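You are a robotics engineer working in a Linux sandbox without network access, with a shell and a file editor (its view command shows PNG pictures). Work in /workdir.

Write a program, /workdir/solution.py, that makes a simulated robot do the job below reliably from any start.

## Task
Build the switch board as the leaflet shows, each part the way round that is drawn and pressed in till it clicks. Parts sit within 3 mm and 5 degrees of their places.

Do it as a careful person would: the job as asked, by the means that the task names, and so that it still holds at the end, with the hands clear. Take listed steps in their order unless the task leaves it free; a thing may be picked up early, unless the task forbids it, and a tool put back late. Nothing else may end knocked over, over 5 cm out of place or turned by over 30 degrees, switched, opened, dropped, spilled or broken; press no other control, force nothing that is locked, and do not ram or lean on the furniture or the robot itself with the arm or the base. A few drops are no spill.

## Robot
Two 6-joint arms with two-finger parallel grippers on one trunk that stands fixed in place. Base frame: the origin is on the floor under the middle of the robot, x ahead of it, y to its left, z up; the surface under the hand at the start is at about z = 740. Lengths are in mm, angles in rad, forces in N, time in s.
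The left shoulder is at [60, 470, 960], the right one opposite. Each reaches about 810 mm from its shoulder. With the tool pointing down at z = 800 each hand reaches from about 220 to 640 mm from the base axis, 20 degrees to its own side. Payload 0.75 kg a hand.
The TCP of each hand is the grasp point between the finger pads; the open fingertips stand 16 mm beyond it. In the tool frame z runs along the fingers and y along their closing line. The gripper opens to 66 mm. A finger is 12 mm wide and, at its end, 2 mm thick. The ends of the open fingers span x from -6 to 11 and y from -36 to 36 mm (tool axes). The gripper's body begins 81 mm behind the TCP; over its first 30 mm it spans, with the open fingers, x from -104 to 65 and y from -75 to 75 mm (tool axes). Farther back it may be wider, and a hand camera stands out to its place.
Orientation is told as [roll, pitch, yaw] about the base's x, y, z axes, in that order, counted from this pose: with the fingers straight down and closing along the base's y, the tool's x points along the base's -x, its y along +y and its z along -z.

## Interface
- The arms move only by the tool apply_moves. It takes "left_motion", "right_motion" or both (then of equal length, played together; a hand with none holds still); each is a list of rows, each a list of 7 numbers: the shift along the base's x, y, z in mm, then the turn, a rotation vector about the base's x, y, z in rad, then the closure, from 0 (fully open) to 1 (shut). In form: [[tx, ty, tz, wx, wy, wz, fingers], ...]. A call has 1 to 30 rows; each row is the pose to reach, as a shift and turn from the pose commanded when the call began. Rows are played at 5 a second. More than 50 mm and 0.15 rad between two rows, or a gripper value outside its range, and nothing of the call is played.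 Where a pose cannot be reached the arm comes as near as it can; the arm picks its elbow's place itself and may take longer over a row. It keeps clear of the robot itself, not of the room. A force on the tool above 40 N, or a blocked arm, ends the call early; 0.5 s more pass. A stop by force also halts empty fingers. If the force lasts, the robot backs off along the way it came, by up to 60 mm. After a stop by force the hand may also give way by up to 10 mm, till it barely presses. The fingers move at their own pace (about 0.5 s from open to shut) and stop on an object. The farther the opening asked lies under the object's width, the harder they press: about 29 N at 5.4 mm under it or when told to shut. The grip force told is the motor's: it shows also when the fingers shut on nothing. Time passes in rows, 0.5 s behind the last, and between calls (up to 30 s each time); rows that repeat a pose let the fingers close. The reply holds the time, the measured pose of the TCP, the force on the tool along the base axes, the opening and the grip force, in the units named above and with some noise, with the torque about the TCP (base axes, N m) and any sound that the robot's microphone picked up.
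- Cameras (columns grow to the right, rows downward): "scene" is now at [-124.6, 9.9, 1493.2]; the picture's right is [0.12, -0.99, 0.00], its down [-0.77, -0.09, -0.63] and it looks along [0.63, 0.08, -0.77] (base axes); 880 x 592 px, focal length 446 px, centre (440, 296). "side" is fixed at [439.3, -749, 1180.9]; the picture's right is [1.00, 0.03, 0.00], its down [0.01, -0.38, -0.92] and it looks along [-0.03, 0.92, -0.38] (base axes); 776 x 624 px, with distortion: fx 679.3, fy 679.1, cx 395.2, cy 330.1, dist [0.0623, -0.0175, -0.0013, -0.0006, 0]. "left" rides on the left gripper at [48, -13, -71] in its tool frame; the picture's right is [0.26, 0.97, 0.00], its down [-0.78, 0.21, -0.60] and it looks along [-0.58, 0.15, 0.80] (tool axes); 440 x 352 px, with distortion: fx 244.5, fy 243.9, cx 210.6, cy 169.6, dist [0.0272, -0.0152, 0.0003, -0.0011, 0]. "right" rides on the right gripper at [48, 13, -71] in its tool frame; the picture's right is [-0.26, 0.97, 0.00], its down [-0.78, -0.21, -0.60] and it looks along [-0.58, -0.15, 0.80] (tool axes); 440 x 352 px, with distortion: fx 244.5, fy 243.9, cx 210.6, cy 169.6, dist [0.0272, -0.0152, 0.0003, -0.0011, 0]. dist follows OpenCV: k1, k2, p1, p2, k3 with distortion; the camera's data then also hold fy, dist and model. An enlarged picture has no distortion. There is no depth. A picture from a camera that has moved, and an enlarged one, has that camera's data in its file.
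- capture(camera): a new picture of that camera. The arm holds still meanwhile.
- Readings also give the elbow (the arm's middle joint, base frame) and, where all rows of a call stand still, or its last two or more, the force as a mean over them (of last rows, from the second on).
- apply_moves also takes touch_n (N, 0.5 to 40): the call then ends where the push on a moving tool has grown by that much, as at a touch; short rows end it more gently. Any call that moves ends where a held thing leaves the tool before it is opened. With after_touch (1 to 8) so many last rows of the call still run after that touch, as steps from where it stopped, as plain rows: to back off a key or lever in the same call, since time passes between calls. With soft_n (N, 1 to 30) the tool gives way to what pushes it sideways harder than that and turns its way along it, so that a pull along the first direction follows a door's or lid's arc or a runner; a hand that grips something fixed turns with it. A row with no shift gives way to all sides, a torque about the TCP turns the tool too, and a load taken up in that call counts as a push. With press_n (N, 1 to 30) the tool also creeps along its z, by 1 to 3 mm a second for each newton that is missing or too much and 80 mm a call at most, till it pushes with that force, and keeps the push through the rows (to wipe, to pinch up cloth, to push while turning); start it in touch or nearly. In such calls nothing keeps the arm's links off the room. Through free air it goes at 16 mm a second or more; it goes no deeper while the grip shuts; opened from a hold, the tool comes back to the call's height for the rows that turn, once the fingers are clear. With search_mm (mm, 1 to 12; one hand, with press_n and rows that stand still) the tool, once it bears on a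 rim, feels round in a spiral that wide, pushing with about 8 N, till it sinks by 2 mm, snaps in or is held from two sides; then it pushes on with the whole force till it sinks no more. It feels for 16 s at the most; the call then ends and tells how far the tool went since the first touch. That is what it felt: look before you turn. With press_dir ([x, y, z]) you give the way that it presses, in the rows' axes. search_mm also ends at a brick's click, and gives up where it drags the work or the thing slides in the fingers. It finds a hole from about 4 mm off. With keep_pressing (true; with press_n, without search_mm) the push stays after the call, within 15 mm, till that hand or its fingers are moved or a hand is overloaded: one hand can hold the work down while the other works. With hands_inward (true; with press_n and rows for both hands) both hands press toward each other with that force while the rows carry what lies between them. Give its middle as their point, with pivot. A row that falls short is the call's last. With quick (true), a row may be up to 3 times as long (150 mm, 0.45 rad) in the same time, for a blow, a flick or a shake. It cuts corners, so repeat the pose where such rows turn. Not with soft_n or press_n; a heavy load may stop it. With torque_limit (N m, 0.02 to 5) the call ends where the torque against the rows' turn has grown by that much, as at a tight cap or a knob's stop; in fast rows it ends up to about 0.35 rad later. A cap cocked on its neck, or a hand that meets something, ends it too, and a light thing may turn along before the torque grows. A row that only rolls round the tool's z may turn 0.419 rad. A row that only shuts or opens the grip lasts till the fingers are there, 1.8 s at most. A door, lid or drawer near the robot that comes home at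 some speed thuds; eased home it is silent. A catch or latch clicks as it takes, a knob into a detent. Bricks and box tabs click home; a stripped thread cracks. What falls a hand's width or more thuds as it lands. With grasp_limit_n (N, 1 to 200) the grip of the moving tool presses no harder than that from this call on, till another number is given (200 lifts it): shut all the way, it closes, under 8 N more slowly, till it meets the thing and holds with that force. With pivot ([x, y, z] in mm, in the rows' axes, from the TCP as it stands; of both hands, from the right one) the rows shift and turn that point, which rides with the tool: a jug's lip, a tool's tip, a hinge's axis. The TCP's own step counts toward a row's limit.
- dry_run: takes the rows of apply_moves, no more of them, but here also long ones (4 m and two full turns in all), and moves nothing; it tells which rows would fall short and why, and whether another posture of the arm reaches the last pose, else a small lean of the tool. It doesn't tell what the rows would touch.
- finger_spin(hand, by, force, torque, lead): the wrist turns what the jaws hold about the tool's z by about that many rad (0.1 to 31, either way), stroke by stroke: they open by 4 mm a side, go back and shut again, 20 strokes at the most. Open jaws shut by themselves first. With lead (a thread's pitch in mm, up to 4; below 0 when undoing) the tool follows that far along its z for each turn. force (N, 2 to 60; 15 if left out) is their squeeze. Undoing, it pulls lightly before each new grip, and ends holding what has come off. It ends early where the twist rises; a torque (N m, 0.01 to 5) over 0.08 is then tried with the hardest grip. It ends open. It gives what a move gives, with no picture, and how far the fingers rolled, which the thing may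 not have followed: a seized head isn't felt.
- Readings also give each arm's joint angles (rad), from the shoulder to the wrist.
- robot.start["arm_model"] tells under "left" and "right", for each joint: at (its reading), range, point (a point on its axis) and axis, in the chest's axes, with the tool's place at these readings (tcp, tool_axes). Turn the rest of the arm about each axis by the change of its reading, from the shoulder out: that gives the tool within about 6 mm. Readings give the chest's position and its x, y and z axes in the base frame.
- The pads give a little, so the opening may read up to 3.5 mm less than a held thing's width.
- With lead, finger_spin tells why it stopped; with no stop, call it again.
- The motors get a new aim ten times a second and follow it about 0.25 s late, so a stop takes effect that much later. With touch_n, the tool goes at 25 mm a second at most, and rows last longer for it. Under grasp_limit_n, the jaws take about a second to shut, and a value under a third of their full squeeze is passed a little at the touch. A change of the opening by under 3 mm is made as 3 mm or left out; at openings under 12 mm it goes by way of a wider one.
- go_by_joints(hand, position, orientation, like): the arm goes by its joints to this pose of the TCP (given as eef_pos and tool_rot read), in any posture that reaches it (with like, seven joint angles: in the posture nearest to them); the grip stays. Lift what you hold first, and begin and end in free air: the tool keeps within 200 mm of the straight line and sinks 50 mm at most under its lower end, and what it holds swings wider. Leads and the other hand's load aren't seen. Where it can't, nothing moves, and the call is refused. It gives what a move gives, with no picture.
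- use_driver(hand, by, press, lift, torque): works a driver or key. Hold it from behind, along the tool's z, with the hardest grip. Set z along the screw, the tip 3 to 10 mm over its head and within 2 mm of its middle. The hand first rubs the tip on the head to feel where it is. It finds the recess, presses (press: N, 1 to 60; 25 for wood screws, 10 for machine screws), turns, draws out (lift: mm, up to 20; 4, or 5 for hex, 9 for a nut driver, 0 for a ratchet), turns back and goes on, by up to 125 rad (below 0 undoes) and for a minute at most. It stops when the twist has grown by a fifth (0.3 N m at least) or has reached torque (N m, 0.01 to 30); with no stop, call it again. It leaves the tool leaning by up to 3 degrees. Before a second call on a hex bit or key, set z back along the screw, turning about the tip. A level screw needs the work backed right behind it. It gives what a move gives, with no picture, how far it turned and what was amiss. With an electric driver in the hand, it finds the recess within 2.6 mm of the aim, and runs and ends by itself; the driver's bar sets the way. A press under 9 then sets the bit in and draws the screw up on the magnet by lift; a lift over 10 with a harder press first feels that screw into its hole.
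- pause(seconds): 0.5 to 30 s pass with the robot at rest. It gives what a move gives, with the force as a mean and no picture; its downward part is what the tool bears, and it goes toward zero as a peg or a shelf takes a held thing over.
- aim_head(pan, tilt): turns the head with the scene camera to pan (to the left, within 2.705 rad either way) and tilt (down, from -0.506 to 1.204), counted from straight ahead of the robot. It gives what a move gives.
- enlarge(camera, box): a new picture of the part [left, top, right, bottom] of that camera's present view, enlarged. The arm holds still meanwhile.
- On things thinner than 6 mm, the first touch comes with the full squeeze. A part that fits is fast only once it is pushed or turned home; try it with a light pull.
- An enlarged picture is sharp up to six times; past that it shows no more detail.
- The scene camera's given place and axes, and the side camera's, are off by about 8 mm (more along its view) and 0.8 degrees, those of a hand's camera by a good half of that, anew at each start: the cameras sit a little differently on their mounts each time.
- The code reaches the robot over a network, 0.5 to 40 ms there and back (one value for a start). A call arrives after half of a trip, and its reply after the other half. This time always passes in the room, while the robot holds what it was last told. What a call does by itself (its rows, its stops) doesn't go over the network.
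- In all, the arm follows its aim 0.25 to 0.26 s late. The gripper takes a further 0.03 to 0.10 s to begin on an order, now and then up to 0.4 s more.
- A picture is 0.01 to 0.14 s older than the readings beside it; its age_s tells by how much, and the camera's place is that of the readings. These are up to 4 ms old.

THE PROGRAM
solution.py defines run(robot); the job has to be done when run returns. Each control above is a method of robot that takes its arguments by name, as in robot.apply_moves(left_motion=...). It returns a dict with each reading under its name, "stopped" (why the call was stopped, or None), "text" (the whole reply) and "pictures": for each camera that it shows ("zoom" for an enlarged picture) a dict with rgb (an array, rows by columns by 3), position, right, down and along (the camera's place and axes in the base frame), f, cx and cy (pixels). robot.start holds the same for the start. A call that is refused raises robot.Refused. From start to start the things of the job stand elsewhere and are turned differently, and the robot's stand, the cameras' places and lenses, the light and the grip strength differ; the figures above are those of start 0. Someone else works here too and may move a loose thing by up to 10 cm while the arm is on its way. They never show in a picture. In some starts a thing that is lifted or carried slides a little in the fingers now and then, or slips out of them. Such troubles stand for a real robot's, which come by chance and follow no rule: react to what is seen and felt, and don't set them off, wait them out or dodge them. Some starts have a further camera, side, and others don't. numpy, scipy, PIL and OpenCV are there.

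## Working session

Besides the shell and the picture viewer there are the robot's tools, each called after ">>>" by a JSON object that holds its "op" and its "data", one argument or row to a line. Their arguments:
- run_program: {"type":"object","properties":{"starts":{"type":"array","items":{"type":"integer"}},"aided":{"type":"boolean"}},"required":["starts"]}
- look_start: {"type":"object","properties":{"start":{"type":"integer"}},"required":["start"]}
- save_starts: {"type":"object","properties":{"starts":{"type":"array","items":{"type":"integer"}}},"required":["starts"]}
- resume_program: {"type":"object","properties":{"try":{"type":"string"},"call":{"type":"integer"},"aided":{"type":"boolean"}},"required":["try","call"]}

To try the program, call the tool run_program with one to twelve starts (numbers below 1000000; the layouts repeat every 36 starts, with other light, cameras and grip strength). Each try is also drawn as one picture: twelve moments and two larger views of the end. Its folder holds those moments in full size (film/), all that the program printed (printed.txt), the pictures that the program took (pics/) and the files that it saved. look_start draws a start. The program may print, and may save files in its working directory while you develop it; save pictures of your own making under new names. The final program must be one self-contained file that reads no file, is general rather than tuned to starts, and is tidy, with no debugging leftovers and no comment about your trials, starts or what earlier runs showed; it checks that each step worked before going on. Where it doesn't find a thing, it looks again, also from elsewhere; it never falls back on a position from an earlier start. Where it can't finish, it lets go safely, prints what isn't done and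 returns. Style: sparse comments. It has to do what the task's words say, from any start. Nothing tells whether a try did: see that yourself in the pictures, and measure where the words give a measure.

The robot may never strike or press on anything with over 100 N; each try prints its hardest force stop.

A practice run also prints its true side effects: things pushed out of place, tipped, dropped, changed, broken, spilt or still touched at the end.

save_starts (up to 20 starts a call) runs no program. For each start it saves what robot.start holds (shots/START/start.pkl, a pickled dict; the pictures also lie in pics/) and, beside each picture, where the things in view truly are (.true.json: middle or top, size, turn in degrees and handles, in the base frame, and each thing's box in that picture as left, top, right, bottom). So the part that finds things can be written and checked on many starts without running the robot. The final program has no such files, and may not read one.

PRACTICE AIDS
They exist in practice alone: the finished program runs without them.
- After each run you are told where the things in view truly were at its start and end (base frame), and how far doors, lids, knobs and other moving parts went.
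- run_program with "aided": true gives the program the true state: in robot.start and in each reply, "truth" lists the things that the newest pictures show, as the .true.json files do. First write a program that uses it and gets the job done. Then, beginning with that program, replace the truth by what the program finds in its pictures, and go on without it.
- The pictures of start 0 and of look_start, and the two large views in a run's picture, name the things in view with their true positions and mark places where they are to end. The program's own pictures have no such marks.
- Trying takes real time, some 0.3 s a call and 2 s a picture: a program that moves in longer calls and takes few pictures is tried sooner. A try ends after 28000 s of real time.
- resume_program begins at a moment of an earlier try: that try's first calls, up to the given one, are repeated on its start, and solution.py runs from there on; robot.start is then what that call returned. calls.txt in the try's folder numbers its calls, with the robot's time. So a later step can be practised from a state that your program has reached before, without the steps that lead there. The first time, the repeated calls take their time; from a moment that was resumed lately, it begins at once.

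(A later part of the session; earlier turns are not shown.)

```bash
cd /workdir && tail -40 tmp/f13.txt && wc -l src/*.py
```

```text
STEP neutral link [ 0. 45.]
Traceback (most recent call last):
  File "/workdir/solution.py", line 1829, in run
    job.build()
    ~~~~~~~~~^^
  File "/workdir/solution.py", line 1799, in build
    self.recover()
    ~~~~~~~~~~~~^^
  File "/workdir/solution.py", line 1778, in recover
    self.survey()
    ~~~~~~~~~~~^^
  File "/workdir/solution.py", line 1512, in survey
    self.world.survey(tiles)
    ~~~~~~~~~~~~~~~~~^^^^^^^
  File "/workdir/solution.py", line 1145, in survey
    view = Overview(tiles, self.correction)
  File "/workdir/solution.py", line 923, in __init__
    self.bench = cv2.fillConvexPoly(wide, cv2.convexHull(cv2.findNonZero(wide)), 1) > 0
                                          ~~~~~~~~~~~~~~^^^^^^^^^^^^^^^^^^^^^^^
cv2.error: OpenCV(4.12.0) /io/opencv/modules/imgproc/src/convhull.cpp:143: error: (-215:Assertion failed) total >= 0 && (depth == CV_32F || depth == CV_32S) in function 'convexHull'


                                                                                                                                                                                                                                                                                                                                                                                                                                                                                                                                                                                                                                                                                                                                                                                                                                                                                                                                                                                                                                                                                                                                                                                                                                                                                                                                                                                   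                                                                                                                                                                                                                                                                                                                                                                                                                                                                                                                                                                                                                                                                                                                                                                                                                                                                                                                                                                                                                                                                                                                                                                                                                                                                                                                                                                                                                                                                                                                                                                                                                                                                                                                                                                                                                                                                                                                                             
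MB 274 cpu 4 t 8.6
not done: ['neutral link', 'earth link', 'frame', 'outlet', 'outlet', 'regulator', 'switch', 'switch', 'switch', 'switch', 'switch', 'switch', 'fuse base', 'neon', 'aerial outlet', 'bell push', 'fuse carrier', 'knob', 'cover'] 0
8.600000000000003
   287 src/arm.py
   184 src/arm_old.py
    70 src/geom.py
   414 src/job.py
    56 src/kin.py
   183 src/parts.py
   181 src/plan.py
   196 src/survey.py
   266 src/track.py
    36 src/w0.py
   192 src/world.py
    39 src/x1.py
    40 src/x2.py
    54 src/x3.py
    62 src/x4.py
    30 src/x5.py
    18 src/x6.py
    30 src/x7.py
    61 src/x8.py
    16 src/x9.py
  2415 total
```

```bash
cd /workdir && cat src/survey.py && cat fake.py
```

```text
from arm import *


# ---------------------------------------------------------------- the bench seen from the head

FAR_LEFT, EXTENT = np.array([900.0, 840.0]), np.array([720.0, 1680.0])
FINE, COARSE = 0.6, 4
GLOSSY = [PAINTS.index(paint) for paint in ('red', 'brass', 'grey', 'steel')]


def grow(image, radius):
    disc_kernel = cv2.getStructuringElement(cv2.MORPH_ELLIPSE, (2 * radius + 1,) * 2)
    return cv2.dilate(np.uint8(image) if image.dtype == bool else image, disc_kernel)


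def tone(rgb):
    """Log brightness and two colour axes."""
    level = rgb.mean(-1) + 25
    return np.stack([np.log(level), (rgb[..., 0] - rgb[..., 2]) / level / 1.41,
                     (2 * rgb[..., 1] - rgb[..., 0] - rgb[..., 2]) / level / 2.45], -1)


def likeness(seen, expected, shade=0.3, tint=0.045):
    spread = tint + 0.3 * np.maximum(norm(expected[..., 1:]) - 0.12, 0)
    miss = seen - expected
    return np.exp(-0.5 * ((miss[..., 0] / shade) ** 2 + (norm(miss[..., 1:]) / spread) ** 2) ** 2 / 4)


def stitch(tiles):
    """Joins pictures from one place into that of a camera that looks straight down."""
    eye = np.array(tiles[0]['position'])
    size = (EXTENT[::-1] / FINE).round().astype(int)
    cy, cx = (FAR_LEFT - eye[:2]) / FINE
    picture = dict(f=(eye[2] - BENCH_Z) / FINE, cx=cx, cy=cy, right=-Y, down=-X, along=-Z, position=eye)
    total = np.zeros((4, size[1], size[0]), np.float32)
    for tile in map(View, tiles):
        corners = np.array([(0, 0), (1, 0), (1, 1), (0, 1)]) * tile.size
        rays = tile.rays(corners)
        there = np.array([cx, cy]) - 0.5 + picture['f'] * rays[:, 1::-1] / rays[:, 2:]
        warp = cv2.getPerspectiveTransform(np.float32(corners), np.float32(there))
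        weight = np.outer(*(np.clip(np.minimum(np.arange(n), np.arange(n)[::-1]), 0, 30) for n in tile.size[::-1]))
        for layer, values in zip(total, [*cv2.split(tile.rgb), 1]):
            layer += cv2.warpPerspective(np.float32(values * weight), warp, size)
    total[:3] /= np.maximum(total[3], 1e-3)
    return dict(picture, rgb=np.dstack([np.uint8(layer + 0.5) for layer in total[:3]]))


class Overview(View):
    """The whole bench in one picture."""

    def __init__(self, tiles, correction):
        super().__init__(stitch(tiles), blur=0.3)
        self.T = correction @ self.told
        small = cv2.resize(self.rgb, None, fx=1 / COARSE, fy=1 / COARSE, interpolation=cv2.INTER_AREA)
        seen = tone(small)
        middle = small[len(small) // 3:, small.shape[1] // 3:-small.shape[1] // 3].reshape(-1, 3)
        middle = middle[middle.any(1)]
        green = tone(middle)[:, 2]
        usual = local = np.median(middle[green > np.percentile(green, 70)], axis=0)
        for shade in (0.5, 0.3, 0.3, 0.25):
            weight = likeness(seen, tone(np.minimum(local, 255)), shade) ** 2
            level, weight = (cv2.GaussianBlur(x, (0, 0), 20) + 0.002 for x in (small[..., 0] / usual[0] * weight, weight))
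            local = usual * (level / weight)[..., None]
        self.bare = likeness(seen, tone(np.minimum(local, 255)), 0.6) > 0.4
        wide = cv2.morphologyEx(np.uint8(self.bare), cv2.MORPH_OPEN, np.ones((9, 9)))
        self.bench = cv2.fillConvexPoly(wide, cv2.convexHull(cv2.findNonZero(wide)), 1) > 0
        for _ in range(3):
            weight = (self.bench * likeness(seen, tone(np.minimum(local, 255)), 0.25) ** 2)[..., None]
            blurred = cv2.GaussianBlur(np.dstack([small * weight, weight]), (0, 0), 16)
            local = (blurred[..., :3] + 0.002 * usual) / (blurred[..., 3:] + 0.002)
        self.bare = self.bench & (likeness(seen, tone(local), 0.6) > 0.4)
        self.light = local / COLOURS[0]
        self.like = np.array([self.resembles(seen, k, COLOURS[k] * self.light, (0.65, 1)) for k in range(len(PAINTS))])
        self.small = small

    @staticmethod
    def resembles(seen, paint, lit, shades=(1,)):
        """Likeness to a paint, which may be in shade or in glare."""
        glare = np.where(np.isin(paint, GLOSSY), 0.8, 0.15)[..., None]
        variants = [lit * shade for shade in shades] + [lit + share * glare * (245 - lit) for share in (0.5, 1)]
        trust = [1] * len(shades) + [0.8, 0.6]
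        return np.max([w * likeness(seen, tone(np.float32(np.minimum(v, 250))), tint=0.06) for w, v in zip(trust, variants)], 0)

    def ground(self, pixels, z):
        rays = self.rays(np.atleast_2d(pixels))
        return self.T[:3, 3] + rays * ((z - self.T[2, 3]) / rays[:, 2:])

    def covered(self, things, margin):
        """The coarse pixels that these things cover."""
        cover = np.zeros(self.bare.shape, np.uint8)
        for shape, T in things:
            for solid in shape.solids:
                outline = cv2.convexHull(np.int32(16 * ((self.project(apply(T, solid)) + 0.5) / COARSE - 0.5)))
                cv2.fillConvexPoly(cover, outline, 1, shift=4)
        return grow(cover, margin) > 0

    def unexplained(self, things):
        """The coarse pixels that do not show these things."""
        v, u = np.nonzero(self.covered(things, 1))
        paint = cast(things, self.T[:3, 3], self.rays((np.c_[u, v] + 0.5) * COARSE - 0.5))[1]
        explained = np.float32(self.covered([(s, T) for s, T in things if s.radius < 60 and T[2, 3] < BATTEN_Z], 1))
        explained[v, u] += (paint == 0) | (self.like[paint, v, u] > 0.2)
        return cv2.blur(np.minimum(explained, 1), (5, 5)) < 0.6

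    def guesses(self, shape, stances, where, count):
        """The poses, among the stances shifted over the marked pixels, whose colours match best."""
        step = max(1, int(shape.radius / 40))
        spots = np.argwhere(where[::step, ::step])[:, ::-1] * step
        cells = (spots // (40 + 40 * step)) @ (1, 100)
        line = np.arange(-1.3 * shape.radius, 1.3 * shape.radius, max(2.4, shape.radius / 14)) / (FINE * COARSE)
        offsets = np.stack(np.meshgrid(line, line), -1).reshape(-1, 2).round().astype(int)
        best, choice = np.zeros(len(spots)), np.zeros(len(spots), int)

        def standing(stance, spot):
            middle = apply(stance, shape.middle)
            return pose(self.ground((spot + 0.5) * COARSE - 0.5, middle[2])[0] - middle) @ stance

        for cell in np.unique(cells):
            members = np.flatnonzero(cells == cell)
            centre = spots[members].mean(0)
            rays = self.rays((centre + offsets + 0.5) * COARSE - 0.5)
            index = np.clip(offsets[:, None] + spots[members], 0, self.size // COARSE - 1) @ (1, where.shape[1])
            scores = []
            for stance in stances:
                paint = cast([(shape, standing(stance, centre))], self.T[:3, 3], rays)[1]
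                used = grow((paint > 0).reshape(len(line), -1), 1).ravel() > 0
                share = np.float32(np.unique(paint[used])[:, None] == paint[used])
                area = share.sum(1)
                match = share @ self.like.take(paint[used, None] * where.size + index[used]) / area[:, None]
                scores.append(np.exp(np.average(np.log(match + 0.1), 0, area / np.sqrt(area + 30))))
            best[members], choice[members] = np.max(scores, 0), np.argmax(scores, 0)
        while count and len(best) and best.max() > 0.25:
            k, count = best.argmax(), count - 1
            yield standing(stances[choice[k]], spots[k])
            best[norm(spots - spots[k]) * FINE * COARSE < 0.6 * shape.radius] = 0

    def colour_match(self, shape, T, others):
        """How well each paint of a thing shows where it should, from 0 to 1."""
        corners = self.project(apply(T, shape.corners))
        step = max(2, int(shape.radius / 30))
        u, v = np.meshgrid(*(np.arange(int(a), int(b), step) for a, b in zip(corners.min(0), corners.max(0))))
        pixels = np.c_[u.ravel(), v.ravel()]
        pixels = pixels[self.shows(pixels)]
        _, paint, normal, owner = cast([(shape, T)] + others, self.T[:3, 3], self.rays(pixels))
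        (u, v), paint, normal = pixels[owner == 0].T, paint[owner == 0], normal[owner == 0]
        lit = shaded(paint, normal) * self.light[v // COARSE, u // COARSE]
        weight = np.bincount(paint)[paint] ** -0.7
        return weight @ self.resembles(tone(self.rgb[v, u]), paint, lit) / (weight.sum() + 1e-9)

    def examine(self, kind, T, sigma, others, start=None):
        """The part as it best fits near a pose, with the quality of that fit."""
        thing = Thing(kind, T)
        reaches, spacing = ((20, 12, 6, 3, 2), 8) if thing.large else ((8, 4, 2), 3)
        fit = Fit([self], [(thing.shape, np.eye(4))], T, sigma, others, start, reaches, spacing)
        thing.T, thing.quality = fit.T, fit.score * self.colour_match(thing.shape, fit.T, others) * min(1, fit.count / 50)
        if kind in TELLTALES and thing.quality > 0.1:
            thing.quality *= 0.87 + 0.2 * telltale_score(self, kind, fit.T, others)
        return thing

    def identify(self, kinds, T, sigma, others):
        """Examines a rough pose of the first kind, then the look-alikes of what is found there."""
        thing = self.examine(kinds[0], T, sigma, others)
        if thing.quality < 0.4 and not thing.large:
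            pivot = pose(apply(T, thing.shape.middle))
            starts = [pivot @ flat(0, 0, 0, a) @ inv(pivot) @ T for a in (-0.6, -0.3, 0.3, 0.6)]
            thing = best_of([thing] + [self.examine(kinds[0], T, sigma, others, start) for start in starts])
            thing = self.examine(kinds[0], T, sigma, others, thing.T)
        if thing.quality < 0.14:
            return [thing]
        return [self.examine(kind, T @ turn, sigma, others, thing.T @ turn) for kind in kinds for turn in look_alikes(kind)]

    def detect(self, kinds, stances, sigma, where, others, settle):
        """Finds as many parts of each kind as the list names."""
        streams = {kind: self.guesses(SHAPES[kind], stances[kind], where, 30) for kind in dict.fromkeys(kinds)}
        sites, chosen = [], []

        def site_at(point, quality):
            return next((s for s in sites if best_of(s).quality > quality and best_of(s).distance(point) < 4), None)

        for patience, (kind, stream) in itertools.product(range(5), streams.items()):
            lacking = kinds.count(kind) - sum(t.kind == kind and t.quality > 0.3 - 0.03 * patience for t in chosen)
            family = [kind] + [k for k in streams if k != kind and any({k, kind} <= f for f in FAMILIES)]
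            fresh = (T for T in stream if not site_at(apply(T, SHAPES[kind].middle), 0.42))
            for T in itertools.islice(fresh, lacking and lacking + 2):
                found = self.identify(family, settle(SHAPES[kind], T), sigma, others)
                if best_of(found).quality > 0.14:
                    site = site_at(best_of(found).middle, 0)
                    site.extend(found) if site else sites.append(found)
            options = [[best_of([t for t in site if t.kind == k] + [Thing(k, None)]) for site in sites] for k in kinds]
            pairs = linear_sum_assignment([[t.quality ** 2 for t in row] for row in options], maximize=True)
            chosen = [options[i][k] for i, k in zip(*pairs) if options[i][k].quality > 0.14]
        return chosen


def best_of(things):
    return max(things, key=lambda thing: thing.quality)
"""crude kinematic stand-in for code-path tests"""
from sv1 import *
from job import *
import job as J
class Fake:
    class Refused(Exception): pass
    def __init__(s,n):
        w=pickle.load(open(f'tmp/w{n}.pkl','rb')); [setattr(t,'shape',SHAPES[t.kind]) for t in w.things]; s.n=n; s.things=w.things; s.t=0; s.surveys=0; s.w=w
        s.q={k:inverse(k,hand((330,-130*SIDES[k],1000),0,0),1.22)[0] for k in SIDES}; s.aim={k:q-Arm.give(s.arm(k),q)[0] for k,q in s.q.items()}; s.open={k:66. for k in SIDES}; s.held=None
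        s.start=s.reply(); s.start['pictures']={k:s.render(s.cam(k),244,(440,352),(220,176)) for k in SIDES}; s.snapped=[s.things[0]]; s.hook=None
    def arm(s,k): a=Arm.__new__(Arm); a.side=k; return a
    def cam(s,k):
        M=np.eye(4); g=-SIDES[k]; M[:3,:3]=Rotation.from_matrix(np.c_[(.26*g,.97,0),(-.78,.21*g,-.6),(-.58,.15*g,.8)]).as_matrix(); M[:3,3]=(48,-13*g,-71); return forward(k,s.q[k])@M
    def reply(s,text='',stopped=None):
        r=dict(stopped=stopped,text=text,time_s=round(s.t,1))
        for k in SIDES:
            T=forward(k,s.q[k]); r[k+'_joint angles']=np.insert(s.q[k],2,0); r[k+'_eef_pos']=T[:3,3]; r[k+'_tool_rot']=Rotation.from_matrix((T@inv(DOWN))[:3,:3]).as_euler('xyz'); r[k+'_opening']=s.open[k]; r[k+'_contact_force']=[0,0,0]; r[k+'_grip_force']=0
        return r
    def render(s,T,f,size,c):
        p=dict(rgb=np.zeros((size[1],size[0],3),np.uint8),f=f,cx=c[0],cy=c[1],right=T[:3,0],down=T[:3,1],along=T[:3,2],position=T[:3,3]); v=View(p)
        im=np.tile(COLOURS[0].astype(np.uint8),(size[1]*2,size[0]*2,1)); zb=np.zeros(im.shape[:2],np.float32)
        for sh,P in solids_of(s.things)+[x for k in SIDES for x in fingers(forward(k,s.q[k]),s.open[k])]:
            C=inv(T)@P
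            for i,sol in enumerate(sh.solids):
                pc=apply(C,sol)
                if pc[:,2].min()<3: continue
                px=(v.project(apply(P,sol))+.5)*2-.5
                for j in range(sh.first[i],np.r_[sh.first,len(sh.planes)][i+1]):
                    n=C[:3,:3]@sh.planes[j,:3]; on=np.abs(sol@sh.planes[j,:3]+sh.planes[j,3])<.01; d=n@pc[on][0]
                    if d>-1e-3: continue
                    lo=np.clip(px[on].min(0).astype(int),0,np.array(size)*2); hi=np.clip(px[on].max(0).astype(int)+2,0,np.array(size)*2)
                    if (hi<=lo).any(): continue
                    u,w=np.meshgrid(*(np.arange(a,b,dtype=np.float32) for a,b in zip(lo,hi)),sparse=True); h=cv2.convexHull(np.float32(px[on]))[:,0]; m=True
                    for a,b in zip(h,np.roll(h,-1,0)): m=m&((b[0]-a[0])*(w-a[1])-(b[1]-a[1])*(u-a[0])>=0)
                    iz=(n[0]*((u+.5)/2-c[0])/f+n[1]*((w+.5)/2-c[1])/f+n[2])/d; Zb=zb[lo[1]:hi[1],lo[0]:hi[0]]; m=m&(iz>Zb); Zb[m]=iz[m]
                    im[lo[1]:hi[1],lo[0]:hi[0]][m]=shaded(sh.paints[[j]],(P[:3,:3]@sh.planes[j,:3])[None])[0]
        p['rgb']=cv2.resize(im,size,interpolation=cv2.INTER_AREA); return p
    def head(s): T=np.eye(4); c,n=np.cos(.9),np.sin(.9); T[:3]=np.c_[(0,-1,0),(-n,0,-c),(c,0,-n),(-125,0,1493)]; return T
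    def aim_head(s,**k): return s.reply()
    def capture(s,camera): return dict(s.reply(),pictures=dict(scene=s.render(s.head(),446,(880,592),(440,296))))
    def enlarge(s,camera,box):
        T,f,size,c=(s.head(),446,(880,592),(440,296)) if camera=='scene' else (s.cam(camera),244,(440,352),(220,176)); k=size[0]/(box[2]-box[0])
        return dict(s.reply(),pictures=dict(zoom=s.render(T,f*k,size,((c[0]-box[0])*k,(c[1]-box[1])*k))))
    def apply_moves(s,left_motion=None,right_motion=None,**o):
        k='left' if left_motion else 'right'; rows=np.array(left_motion or right_motion); O=forward(k,s.aim[k]); a=s.arm(k); a.errors=np.zeros(18); text=''; assert len(rows)<=30
        for r in rows:
            T=pose(turn=r[3:6])@O; T[:3,3]=O[:3,3]+r[:3]; s.aim[k]=a.solve_near(T,s.aim[k]); sag,sl=a.give(s.aim[k]); sag,sl=a.give(s.aim[k]+sag); q=np.clip(s.q[k],s.aim[k]+sag-sl,s.aim[k]+sag+sl); s.t+=.2
            T=forward(k,q); P=apply(T,np.vstack([finger_points(s.open[k]),HAND_POINTS])); hit=[(t,t.shape.distance(apply(inv(t.T),P)).min()) for t in s.things if not(s.held and s.held[0] is t)]; t,d=min(hit,key=lambda h:h[1])
            if TAG[0]=='press' and apply(T,TIP)[2]<apply(forward(k,s.q[k]),TIP)[2] and len(rows)<8 and (d<-.8 or s.touch):
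                s.touch=s.touch or t
                if apply(T,TIP)[2]<apply(forward(k,s.q[k]),TIP)[2]-15 and s.touch not in s.snapped: s.snapped.append(s.touch); s.touch.T=raised(s.touch.T,-2); text='heard: snap'
            else:
                s.q[k]=q; s.touch=None
                if d<-1.3: print('!!! HIT',t.kind,round(d,1),TAG[0])
            if s.held and s.held[2]==k: s.held[0].T=T@s.held[1]
            want=66*(1-r[6])
            if s.held and s.held[2]==k:
                if want>s.open[k]:
                    t=s.held[0]; s.held=None; s.open[k]=want
                    for st in STEPS:
                        S=s.things[0].T@st.place; D=inv(S)@t.T
                        if st.kind==t.kind and norm(D[:2,3])<3: t.T=S@flat(0,0,2,yaw_of(D))
            else:
                was=s.open[k]+.1; s.open[k]=want
                if want==0 and 'grasp_limit_n' in o:
                    L=TIP+np.array([(x,y,-1) for x in(-5,0,5) for y in np.arange(-was/2,was/2,.25)])
                    for t in s.things:
                        ins=t.shape.distance(apply(inv(t.T)@T,L))<0
                        if ins.any(): s.open[k]=np.ptp(L[ins,1])-1; s.held=(t,pose(-(L[ins,1].max()+L[ins,1].min())/2*Y)@inv(T)@t.T,k)
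            if s.hook and s.hook(s,k): return s.reply('heard: thud','the held thing left the tool')
        s.t+=.5; return s.reply(text)
    touch=None
if __name__=='__main__':
    import os; r=Fake(int(sys.argv[1])); run,TAG=(lambda m:(m.run,m.TAG))(__import__('solution' if sys.argv[2:] else 'job')); os.chdir('tmp'); run(r); print(r.t)
```

```bash
cd /workdir && cat src/job.py
```

```text
from plan import *


# ---------------------------------------------------------------- the job
# Doubts about a pose: spread along and about its axes, and how many mm to search.

ON_BENCH = ((4, 4, 0.8, 0.01, 0.01, 0.12), 8)
ON_BATTENS = ((3, 3, 3, 0.02, 0.02, 0.03), 9)
IN_PLACE = ((0.5, 0.5, 1.5, 0.012, 0.012, 0.006), 3)
ANYHOW = ((2.5, 2.5, 4, 0.08, 0.08, 0.06), 11)
HELD_FAST = ((0.4, 0.25, 0.3, 0.003, 0.0025, 0.003), 2.5)
SLID = ((0.8, 0.25, 0.8, 0.015, 0.025, 0.015), 6)
TWISTED = ((1.5, 0.5, 1.5, 0.06, 0.03, 0.06), 8)
SLID_FAR = ((4, 0.3, 4, 0.015, 0.12, 0.015), 12)
SEARCH_PATTERN = [(0, 0), (0, 0), (1.3, 0), (-1.3, 0), (0, 1.3), (0, -1.3)]
MOST_TRIES = 16


class Job:
    def __init__(self, robot):
        self.robot, self.world = Listener(robot), World()
        self.arms = [Arm(self.robot, side) for side in SIDES]
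        self.steps = [copy.copy(step) for step in STEPS]
        self.carry, self.upset = None, True

    def seat(self, step):
        return self.world.things[0].T @ step.place

    def others(self, thing=None):
        return solids_of(self.world.things, [thing])

    # ------------------------------------------------------------ getting about

    def travel(self, arm, goal, opening=None):
        points = [finger_points(arm.opening), finger_points(opening or 0), HAND_POINTS]
        thing = self.carry and self.carry.thing
        if thing:
            points.append(apply(self.carry.held, lattice(thing.shape.low - 3 * Z, thing.shape.high)))
        arm.parked = False
        arm.follow(route(arm, Terrain(self.world, thing), goal, np.vstack(points)), opening)

    def park(self, but=None):
        for arm in self.arms:
            if arm is not but and not arm.parked:
                aside = hand((280, -600 * SIDES[arm.side], 1030), 0, 0)
                self.travel(arm, aside) if self.world.things else arm.follow([arm.solve(aside)[0]])
                arm.parked = True

    def in_sight(self, tool, shape, T):
        """Whether the walls of the box leave a part at some pose in sight of a hand's camera."""
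        eye, points = apply(tool, CAMERA), apply(T, lattice(*(corner * (1, 1, 0) + shape.middle for corner in (shape.low, shape.high))))
        return (cast(solids_of(self.world.things[:1]), eye, unit(points - eye))[0] > norm(points - eye) - 8).all()

    def vantage(self, tool, shape, T, least):
        """The least height over a tool pose from which a part at some pose is in sight."""
        return next((height for height in np.arange(least, 70, 4) if self.in_sight(raised(tool, height), shape, T)), least)

    def approach(self, arm, tool, height, opening, thing):
        """Brings the open hand over a pose, and takes a picture of the thing that it is to handle."""
        self.park(arm)
        self.travel(arm, raised(tool, self.vantage(tool, thing.shape, thing.T, height)), opening)
        return arm.locate(self.others())

    def calibrate(self, arm):
        inward, y = SIDES[arm.side], self.world.things[0].T[1, 3] / 2
        spots = (((380, y - 180 * inward, 900), 0, 0), ((420, y - 30 * inward, 880), inward, 0.4),
                 ((480, y - 150 * inward, 880), -2.4 * inward, -0.5))
        for spot in spots:
            self.park(arm)
            self.travel(arm, hand(*spot), 66)
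            if arm.mount_score < 0.45:
                arm.calibrate_camera()
            if arm.mount_score > 0.3:
                arm.locate(self.others())

    # ------------------------------------------------------------ looking

    def survey(self):
        TAG[0] = 'survey'  # DEV
        self.park()
        self.robot.call('aim_head', pan=0, tilt=0.9)
        view, tiles = View(self.robot.call('capture', camera='scene')['pictures']['scene']), []
        for spot in itertools.product((380, 630), (-540, -180, 180, 540), [BENCH_Z + 10]):
            half = 235 * view.f / apply(inv(view.T), spot)[2] * view.size / view.size[0]
            middle = np.clip(view.project(spot), half, view.size - half)
            box = np.r_[middle - half, middle + half].tolist()
            tiles.append(self.robot.call('enlarge', camera='scene', box=box)['pictures']['zoom'])
            LOG.append(dict(pic=1, tag='tile'))  # DEV
        self.world.survey(tiles)
        note('world', self, correction=self.world.correction)  # DEV
        print('survey: missing', self.world.missing(), 'box', self.world.things[0].T[:2, 3].round())  # DEV

    def refit(self, view, thing, doubts):
        """Corrects the pose of a thing from a hand's picture."""
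        top = thing.T @ pose(0.8 * thing.shape.high[2] * Z)
        T, score = refined(view, thing.shape, thing.T, top, doubts, self.others(thing))
        print(' fit', thing.kind, round(score, 2), deg(twist(inv(thing.T) @ T)))  # DEV
        note('refit', self, kind=thing.kind, prior=thing.T, T=T, score=score)  # DEV
        if score < (0.5 if thing.large and thing.upright else 0.25):
            self.world.forget(thing)
            raise Setback(f'the {thing.kind} is not where it was')
        thing.T = T

    def check_way_round(self, view, thing):
        """Tells whether a part that has look-alike turns lies as was thought, and corrects its pose."""
        others, part = self.others(thing), [(thing.shape, np.eye(4))]
        fits = [Fit([view], part, thing.T @ turn, IN_PLACE[0], others) for turn in look_alikes(thing.kind)]
        scores = [fit.score + telltale_score(view, thing.kind, fit.T, others) for fit in fits]
        print(' way round', np.round(scores, 2).tolist())  # DEV
        if max(scores) > scores[0] + 0.05:
            thing.T = fits[np.argmax(scores)].T
            return False
        return True

    def fit_held(self):
        """Corrects the pose of the carried part in the hand."""
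        carry, arm, shape = self.carry, self.carry.arm, self.carry.thing.shape
        if arm.opening < carry.grip.width - 6:
            raise Setback(f'the {carry.thing.kind} has left the fingers')
        if not self.in_sight(arm.tool, shape, arm.tool @ carry.held):
            return
        view = arm.look([(shape, arm.tool @ carry.held)], 9)
        tips, known = arm.tool @ pose(TIP), arm.tool @ carry.gripped
        others = self.others(carry.thing) + fingers(arm.tool, arm.opening)
        T, score = refined(view, shape, known, tips, (SLID, TWISTED) if carry.grip.by_corners else (HELD_FAST, SLID), others)
        if score < 0.55:
            turned = [tips @ pose(turn=pitch * Y) for pitch in (-0.5, -0.33, -0.16, 0, 0.16, 0.33, 0.5)]
            fits = [refined(view, shape, pivot @ inv(tips) @ known, pivot, [SLID_FAR], others) for pivot in turned]
            T, score = max(fits + [(T, score)], key=lambda fit: fit[1] + 0.15 * (fit[0] is T))
        print('  held', round(score, 2), deg(twist(inv(tips) @ T @ inv(known) @ tips)), 'open', arm.opening)  # DEV
        note('held', self, kind=carry.thing.kind, prior=known, T=T, score=score)  # DEV
        if score < 0.2:
            raise Setback(f'the {carry.thing.kind} does not show in the hand')
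        carry.held = inv(arm.tool) @ T
        if norm(gap(T, known) * np.repeat([1, 30], 3)) > 2:
            carry.gripped = carry.held

    def fit_board(self, seat):
        """The seat as the carrying hand's camera shows it."""
        carry = self.carry
        view = carry.arm.look()
        held = [(carry.thing.shape, carry.arm.tool @ carry.held)]
        board = placed(inv(seat), solids_of(self.world.fitted))
        fit = search(view, board, seat, np.repeat([1.0, 0.005], 3), 8, held, 2)
        print('  board', round(fit.score, 2), fit.count, deg(twist(inv(seat) @ fit.T)))  # DEV
        note('board', self, prior=seat, T=fit.T, score=fit.score, held=held[0][1], kind=carry.thing.kind)  # DEV
        return fit.T

    # ------------------------------------------------------------ handling

    def pick(self, carry):
        """Takes a part up, or returns False if a close look calls for a new plan."""
        TAG[0] = 'pick'  # DEV
        arm, thing, grip = carry.arm, carry.thing, carry.grip
        before, turn = thing.middle, inv(thing.T) @ carry.start
        view = self.approach(arm, carry.start @ grip.tool, HOVER, grip.opening, thing)
        self.refit(view, thing, [ON_BATTENS if thing.large else ON_BENCH if thing.upright else ANYHOW])
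        if thing.kind in TELLTALES and not thing.large and not self.check_way_round(arm.look(solids_of([thing])), thing):
            return False
        if norm(thing.middle - before) > 5:
            return False
        carry.start = thing.T @ turn
        tips = apply(carry.start @ grip.tool, TIP)
        arm.move(raised(arm.within_reach(carry.start @ grip.tool, tips), 10), 7)
        arm.sink(TIP, tips, tips[2] - 1)
        print(' at grip', deg(gap(carry.start @ grip.tool, arm.tool, TIP)))  # DEV
        if norm(apply(arm.tool, TIP) - tips) > 4:
            raise Setback(f'the fingers did not get round the {thing.kind}')
        arm.grip(0, grasp_limit_n=grip.squeeze)
        print(' opening', arm.opening, 'of', round(grip.width, 1))  # DEV
        if abs(arm.opening + 1 - grip.width) > 3.5:
            arm.grip(max(grip.opening, arm.opening + 6))
            raise Setback(f'the fingers missed the {thing.kind}')
        offset = twist(pose(-TIP) @ inv(arm.tool) @ carry.start @ grip.tool @ pose(TIP)) * (1, 0, 1, 1, 1, 0)
        carry.held = carry.gripped = pose(TIP + offset[:3], offset[3:]) @ pose(-TIP) @ inv(grip.tool)
        self.carry = carry
        arm.lift(25)
        return True

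    def bring(self, place):
        """Takes the carried part to a pose in free air and measures it there."""
        carry, arm = self.carry, self.carry.arm
        self.travel(arm, self.holding_at(place))
        arm.locate(self.others(carry.thing), [(carry.thing.shape, arm.tool @ carry.held)])
        self.fit_held()

    def holding_at(self, place):
        return self.carry.arm.within_reach(place @ inv(self.carry.held), place[:3, 3])

    def lowest_hold(self, place):
        """The height over a place down to which the hand has room."""
        carry, tool = self.carry, self.holding_at(place)
        tips = np.vstack([finger_points(opening) for opening in (carry.grip.width, carry.grip.opening)])
        return max(1 - carry.terrain.clearance(apply(tool, tips), 0), 4 - carry.terrain.clearance(apply(tool, HAND_POINTS), 4))

    def let_go(self):
        carry, arm, self.carry = self.carry, self.carry.arm, None
        carry.thing.T = arm.tool @ carry.held
        arm.grip(carry.grip.opening)
        arm.lift(HOVER)

    def set_down(self, place):
        TAG[0] = 'set'  # DEV
        carry, arm = self.carry, self.carry.arm
        self.bring(raised(place, HOVER))
        if self.lowest_hold(place) > 3:
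            carry.held = inv(carry.grip.tool)
        arm.move(self.holding_at(raised(place, 8)), 7, free=False)
        arm.sink(carry.held[:3, 3], place[:3, 3] - 1.5 * Z, place[2, 3])
        print(' set down', deg(gap(place, arm.tool @ carry.held)))  # DEV
        self.let_go()
        carry.thing.T = flat(*(carry.thing.T - place)[:2, 3], 0) @ place

    def insert(self, step):
        TAG[0] = 'insert'  # DEV
        carry, arm = self.carry, self.carry.arm
        seat, step.presses = carry.goal, ()
        vantage = self.vantage(self.holding_at(seat), carry.thing.shape, seat, step.entry + 12)
        self.bring(raised(seat, vantage + 14))
        for along, across in SEARCH_PATTERN:
            low = max(self.lowest_hold(carry.goal), 1.5, step.entry - 10)
            if low > max(step.entry - 2.5, step.release + 1.5):
                raise Setback(f'the {step.kind} has shifted too far in the fingers')
            arm.move(self.holding_at(raised(seat, vantage)), 5)
            seat = self.fit_board(carry.goal)
            if vantage > step.entry + 18:
                arm.move(self.holding_at(raised(seat, step.entry + 12)), 5)
            sideways = unit(arm.tool[:3, 1] * (1, 1, 0))
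            goal = seat[:3, 3] + along * np.cross(sideways, Z) + across * sideways + low * Z
            arrived = arm.sink(carry.held[:3, 3], goal, seat[2, 3] + step.entry)
            for force in (2.5, 4.5, 0):
                if not arrived:
                    before = arm.tool
                    arm.push(before, force)
                    print('  push', force, deg(twist(inv(seat) @ arm.tool @ carry.held)))  # DEV
                    arrived = gap(before, arm.tool)[2] > 1.2 and arm.sink(carry.held[:3, 3], goal, np.inf)
            self.fit_held()
            there = inv(seat) @ arm.tool @ carry.held
            highest = there[2, 3] + np.abs(there[2, :2]) @ np.minimum(carry.thing.shape.high[:2], 22)
            print('  there', (along, across), deg(twist(there)), 'low', round(low, 1), arrived)  # DEV
            if highest < max(step.entry - 1.5, low + 1.5) and norm(there[:2, 3]) < 3:
                self.let_go()
                carry.thing.T = raised(carry.goal, 2)
                return
            arm.lift(vantage + 10 - there[2, 3], 5)
        step.failed_grips += (carry.grip.tool,)
        raise Setback(f'the {step.kind} does not go in')

    def press(self, step, thing):
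        """Pushes a part that stands in its place with the fingertips, harder and harder, till it clicks."""
        TAG[0] = 'press'  # DEV
        seat, clicks = self.seat(step), self.robot.clicks
        arm, tool, opening = plan_press(self.arms, Terrain(self.world, thing), step, seat)
        print(' press', arm.side, 'tilt', round(np.degrees(np.arccos(-tool[2, 2]))), 'spare', round(float(arm.solve(seat @ tool)[1])))  # DEV
        view = self.approach(arm, seat @ tool, step.entry + 14, max(opening, 50), thing)
        self.refit(view, thing, (IN_PLACE, ANYHOW))
        if not self.stands_in(thing, step):
            return False
        step.presses += (tool,)
        there = inv(seat) @ thing.T
        jammed = there[2, 3] > 4.5 and not thing.large
        high_side = np.clip(-there[:2, 2] / 0.08, -1, 1) * 0.55 * thing.shape.high[:2] * (jammed and not opening)
        goal = seat @ flat(*high_side, 0) @ tool
        tips = apply(goal, TIP)
        arm.grip(opening)
        arm.move(raised(goal, max(there[2, 3], 2) + 8), 6, free=False)
        arm.sink(TIP, tips - Z, tips[2] + 1)
        for force in (4, 8, 12, 15, 18, 21, 24, 27, 30):
            height = gap(arm.tool, goal, TIP)[2]
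            if self.robot.clicks > clicks or norm(arm.force) > 35.5 or norm(gap(goal, arm.tool, TIP)[:2]) > 6:
                break
            if force > 12 and (height > 4.5 or high_side.any()):
                break
            arm.push(goal, force)
            print('  push', force, deg(gap(arm.tool, goal, TIP)), arm.force)  # DEV
        arm.push(goal, 0)
        if height > 4.5:
            thing.T = raised(thing.T, height - there[2, 3])
        else:
            thing.T = seat @ flat(0, 0, 2, yaw_of(there))
        arm.lift(25)
        return self.robot.clicks > clicks

    # ------------------------------------------------------------ the steps

    def stands_in(self, thing, step):
        """Whether a part is far enough in the place of a step to be pressed home."""
        there = inv(self.seat(step)) @ thing.T
        top, turned = apply(there, 0.6 * thing.shape.high[2] * Z), wrap(yaw_of(there), 2 * np.pi / len(symmetries(step.kind)))
        return (thing.kind == step.kind and norm(top[:2]) < 3.5 and tilt_of(there) < 0.25 and abs(turned) < 0.2
                and there[2, 3] < (step.entry - 1.5 if len(step.presses) < 3 else 4.5))

    def choose(self, step):
        def carry_of(thing, regrip):
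            return Transfer(self.arms, Terrain(self.world, thing), thing, self.seat(step), step, regrip)

        things = [thing for thing in self.world.loose if thing.kind == step.kind]
        if not things:
            raise Setback(f'no {step.kind} is in sight')
        for thing in sorted(things, key=lambda thing: (thing.upright, carry_of(thing, False).cost)):
            carry = carry_of(thing, True)
            if np.isfinite(carry.cost):
                print('CARRY', step.kind, describe(carry), 't', CLOCK[0])  # DEV
                return carry
        raise Setback(f'no grip takes the {step.kind} to its place')

    def advance(self, step):
        """Does the next thing that a step needs."""
        thing = next((thing for thing in self.world.loose if self.stands_in(thing, step)), None)
        if not thing:
            carry = self.choose(step)
            if self.pick(carry):
                self.insert(step) if carry.final else self.set_down(carry.goal)
        elif self.press(step, thing) or (step.presses and self.unclicked() < 0):
            step.thing, thing.T, step.presses = thing, self.seat(step), ()
            self.world.fitted.append(thing)

    def unclicked(self):
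        return sum(step.thing is not None for step in self.steps) - self.robot.clicks

    def mend(self, near):
        """Presses on the fitted parts round a step's place till those that popped out have clicked in again."""
        fitted = [step for step in self.steps if step.thing]
        for step in sorted(fitted[2:] or fitted, key=lambda step: step.thing.distance(apply(self.seat(near), 10 * Z))):
            if self.unclicked() > 0 and len(step.presses) < 2:
                print('MEND', step.kind)  # DEV
                thing = step.thing
                self.world.fitted.remove(thing)
                try:
                    self.press(step, thing)
                finally:
                    if thing in self.world.things and self.stands_in(thing, step):
                        thing.T = self.seat(step)
                        self.world.fitted.append(thing)
                    else:
                        step.thing = None
        if self.unclicked() <= 0:
            for step in fitted:
                step.presses = ()

    def free_hand(self):
        carry = self.carry
        if carry and carry.arm.opening > 5:
            try:
                carry.arm.lift(20)
                self.set_down(carry.refuge())
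            except Setback as setback:
                print(setback)
        if self.carry:
            self.let_go()

    def recover(self):
        """Gets the hand free and looks over the bench again."""
        self.free_hand()
        self.survey()
        for arm in self.arms:
            if not arm.errors.any():
                self.calibrate(arm)
        self.upset = False

    def next_step(self):
        waiting = [step for step in self.steps if not step.thing] or self.steps[-1:] * self.unclicked()
        waiting = [step for step in waiting if step.tries < MOST_TRIES or step.kind == 'frame']  # DEV
        due = [step for step in waiting if step.stage == waiting[0].stage and step.tries < MOST_TRIES]
        return min(due, key=lambda step: step.tries // 8, default=None)

    def build(self):
        while step := self.next_step():
            if not step.tries: print('STEP', step.kind, step.place[:2, 3]); step.began = CLOCK[0]  # DEV
            if CLOCK[0] > DEV_TIME: return  # DEV
            if CLOCK[0] > step.began + 330 and step.kind != 'frame': step.tries = 99; continue  # DEV
            dump()  # DEV
            step.tries += 1
            try:
                if self.upset:
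                    self.recover()
                self.mend(step)
                if not step.thing:
                    self.advance(step)
                    self.mend(step)
            except Setback as setback:
                print('SETBACK', setback)
                if 'no grip' in str(setback): step.tries = 99; continue  # DEV
                if 'in sight' in str(setback): step.tries += 6  # DEV
                self.upset = True

    def leave(self):
        for _ in range(3):
            try:
                self.free_hand()
                self.park()
            except Setback as setback:
                print(setback)


DEV_TIME = 1950  # DEV
def deg(g): return np.r_[g[:3], np.degrees(g[3:])].round(1)  # DEV
def note(what, job, **k): LOG.append(dict(note=what, things=[(t.kind, t.T, t in job.world.fitted) for t in job.world.things if not (job.carry and job.carry.thing is t)], **k))  # DEV
def describe(t): return f"{t.arm.side} cost {t.cost:.2f} w {t.grip.width:.0f} tilt {np.degrees(np.arccos(-t.grip.tool[2,2]))*np.sign(-t.grip.tool[2,0]+1e-9):.0f} tip {apply(t.grip.tool,TIP).round()} spare {t.arm.solve(t.start@t.grip.tool)[1]:.0f},{t.arm.solve(t.goal@t.grip.tool)[1]:.0f} {'FINAL' if t.final else 'stage '+str(t.goal[:2,3].round())}"  # DEV


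def run(robot):
    np.set_printoptions(precision=1, suppress=True, linewidth=200)  # DEV
    job = Job(robot)
    try:
        job.build()
    except Exception:  # DEV
        import traceback; print(traceback.format_exc())  # DEV
    finally:
        job.leave()
    dump()  # DEV
    print(' ' * 3200)  # DEV
    import resource; u = resource.getrusage(0); print('MB', u.ru_maxrss >> 10, 'cpu', round(u.ru_utime), 't', CLOCK[0])  # DEV
    print('not done:', [step.kind for step in job.steps if not step.thing], job.unclicked())
```

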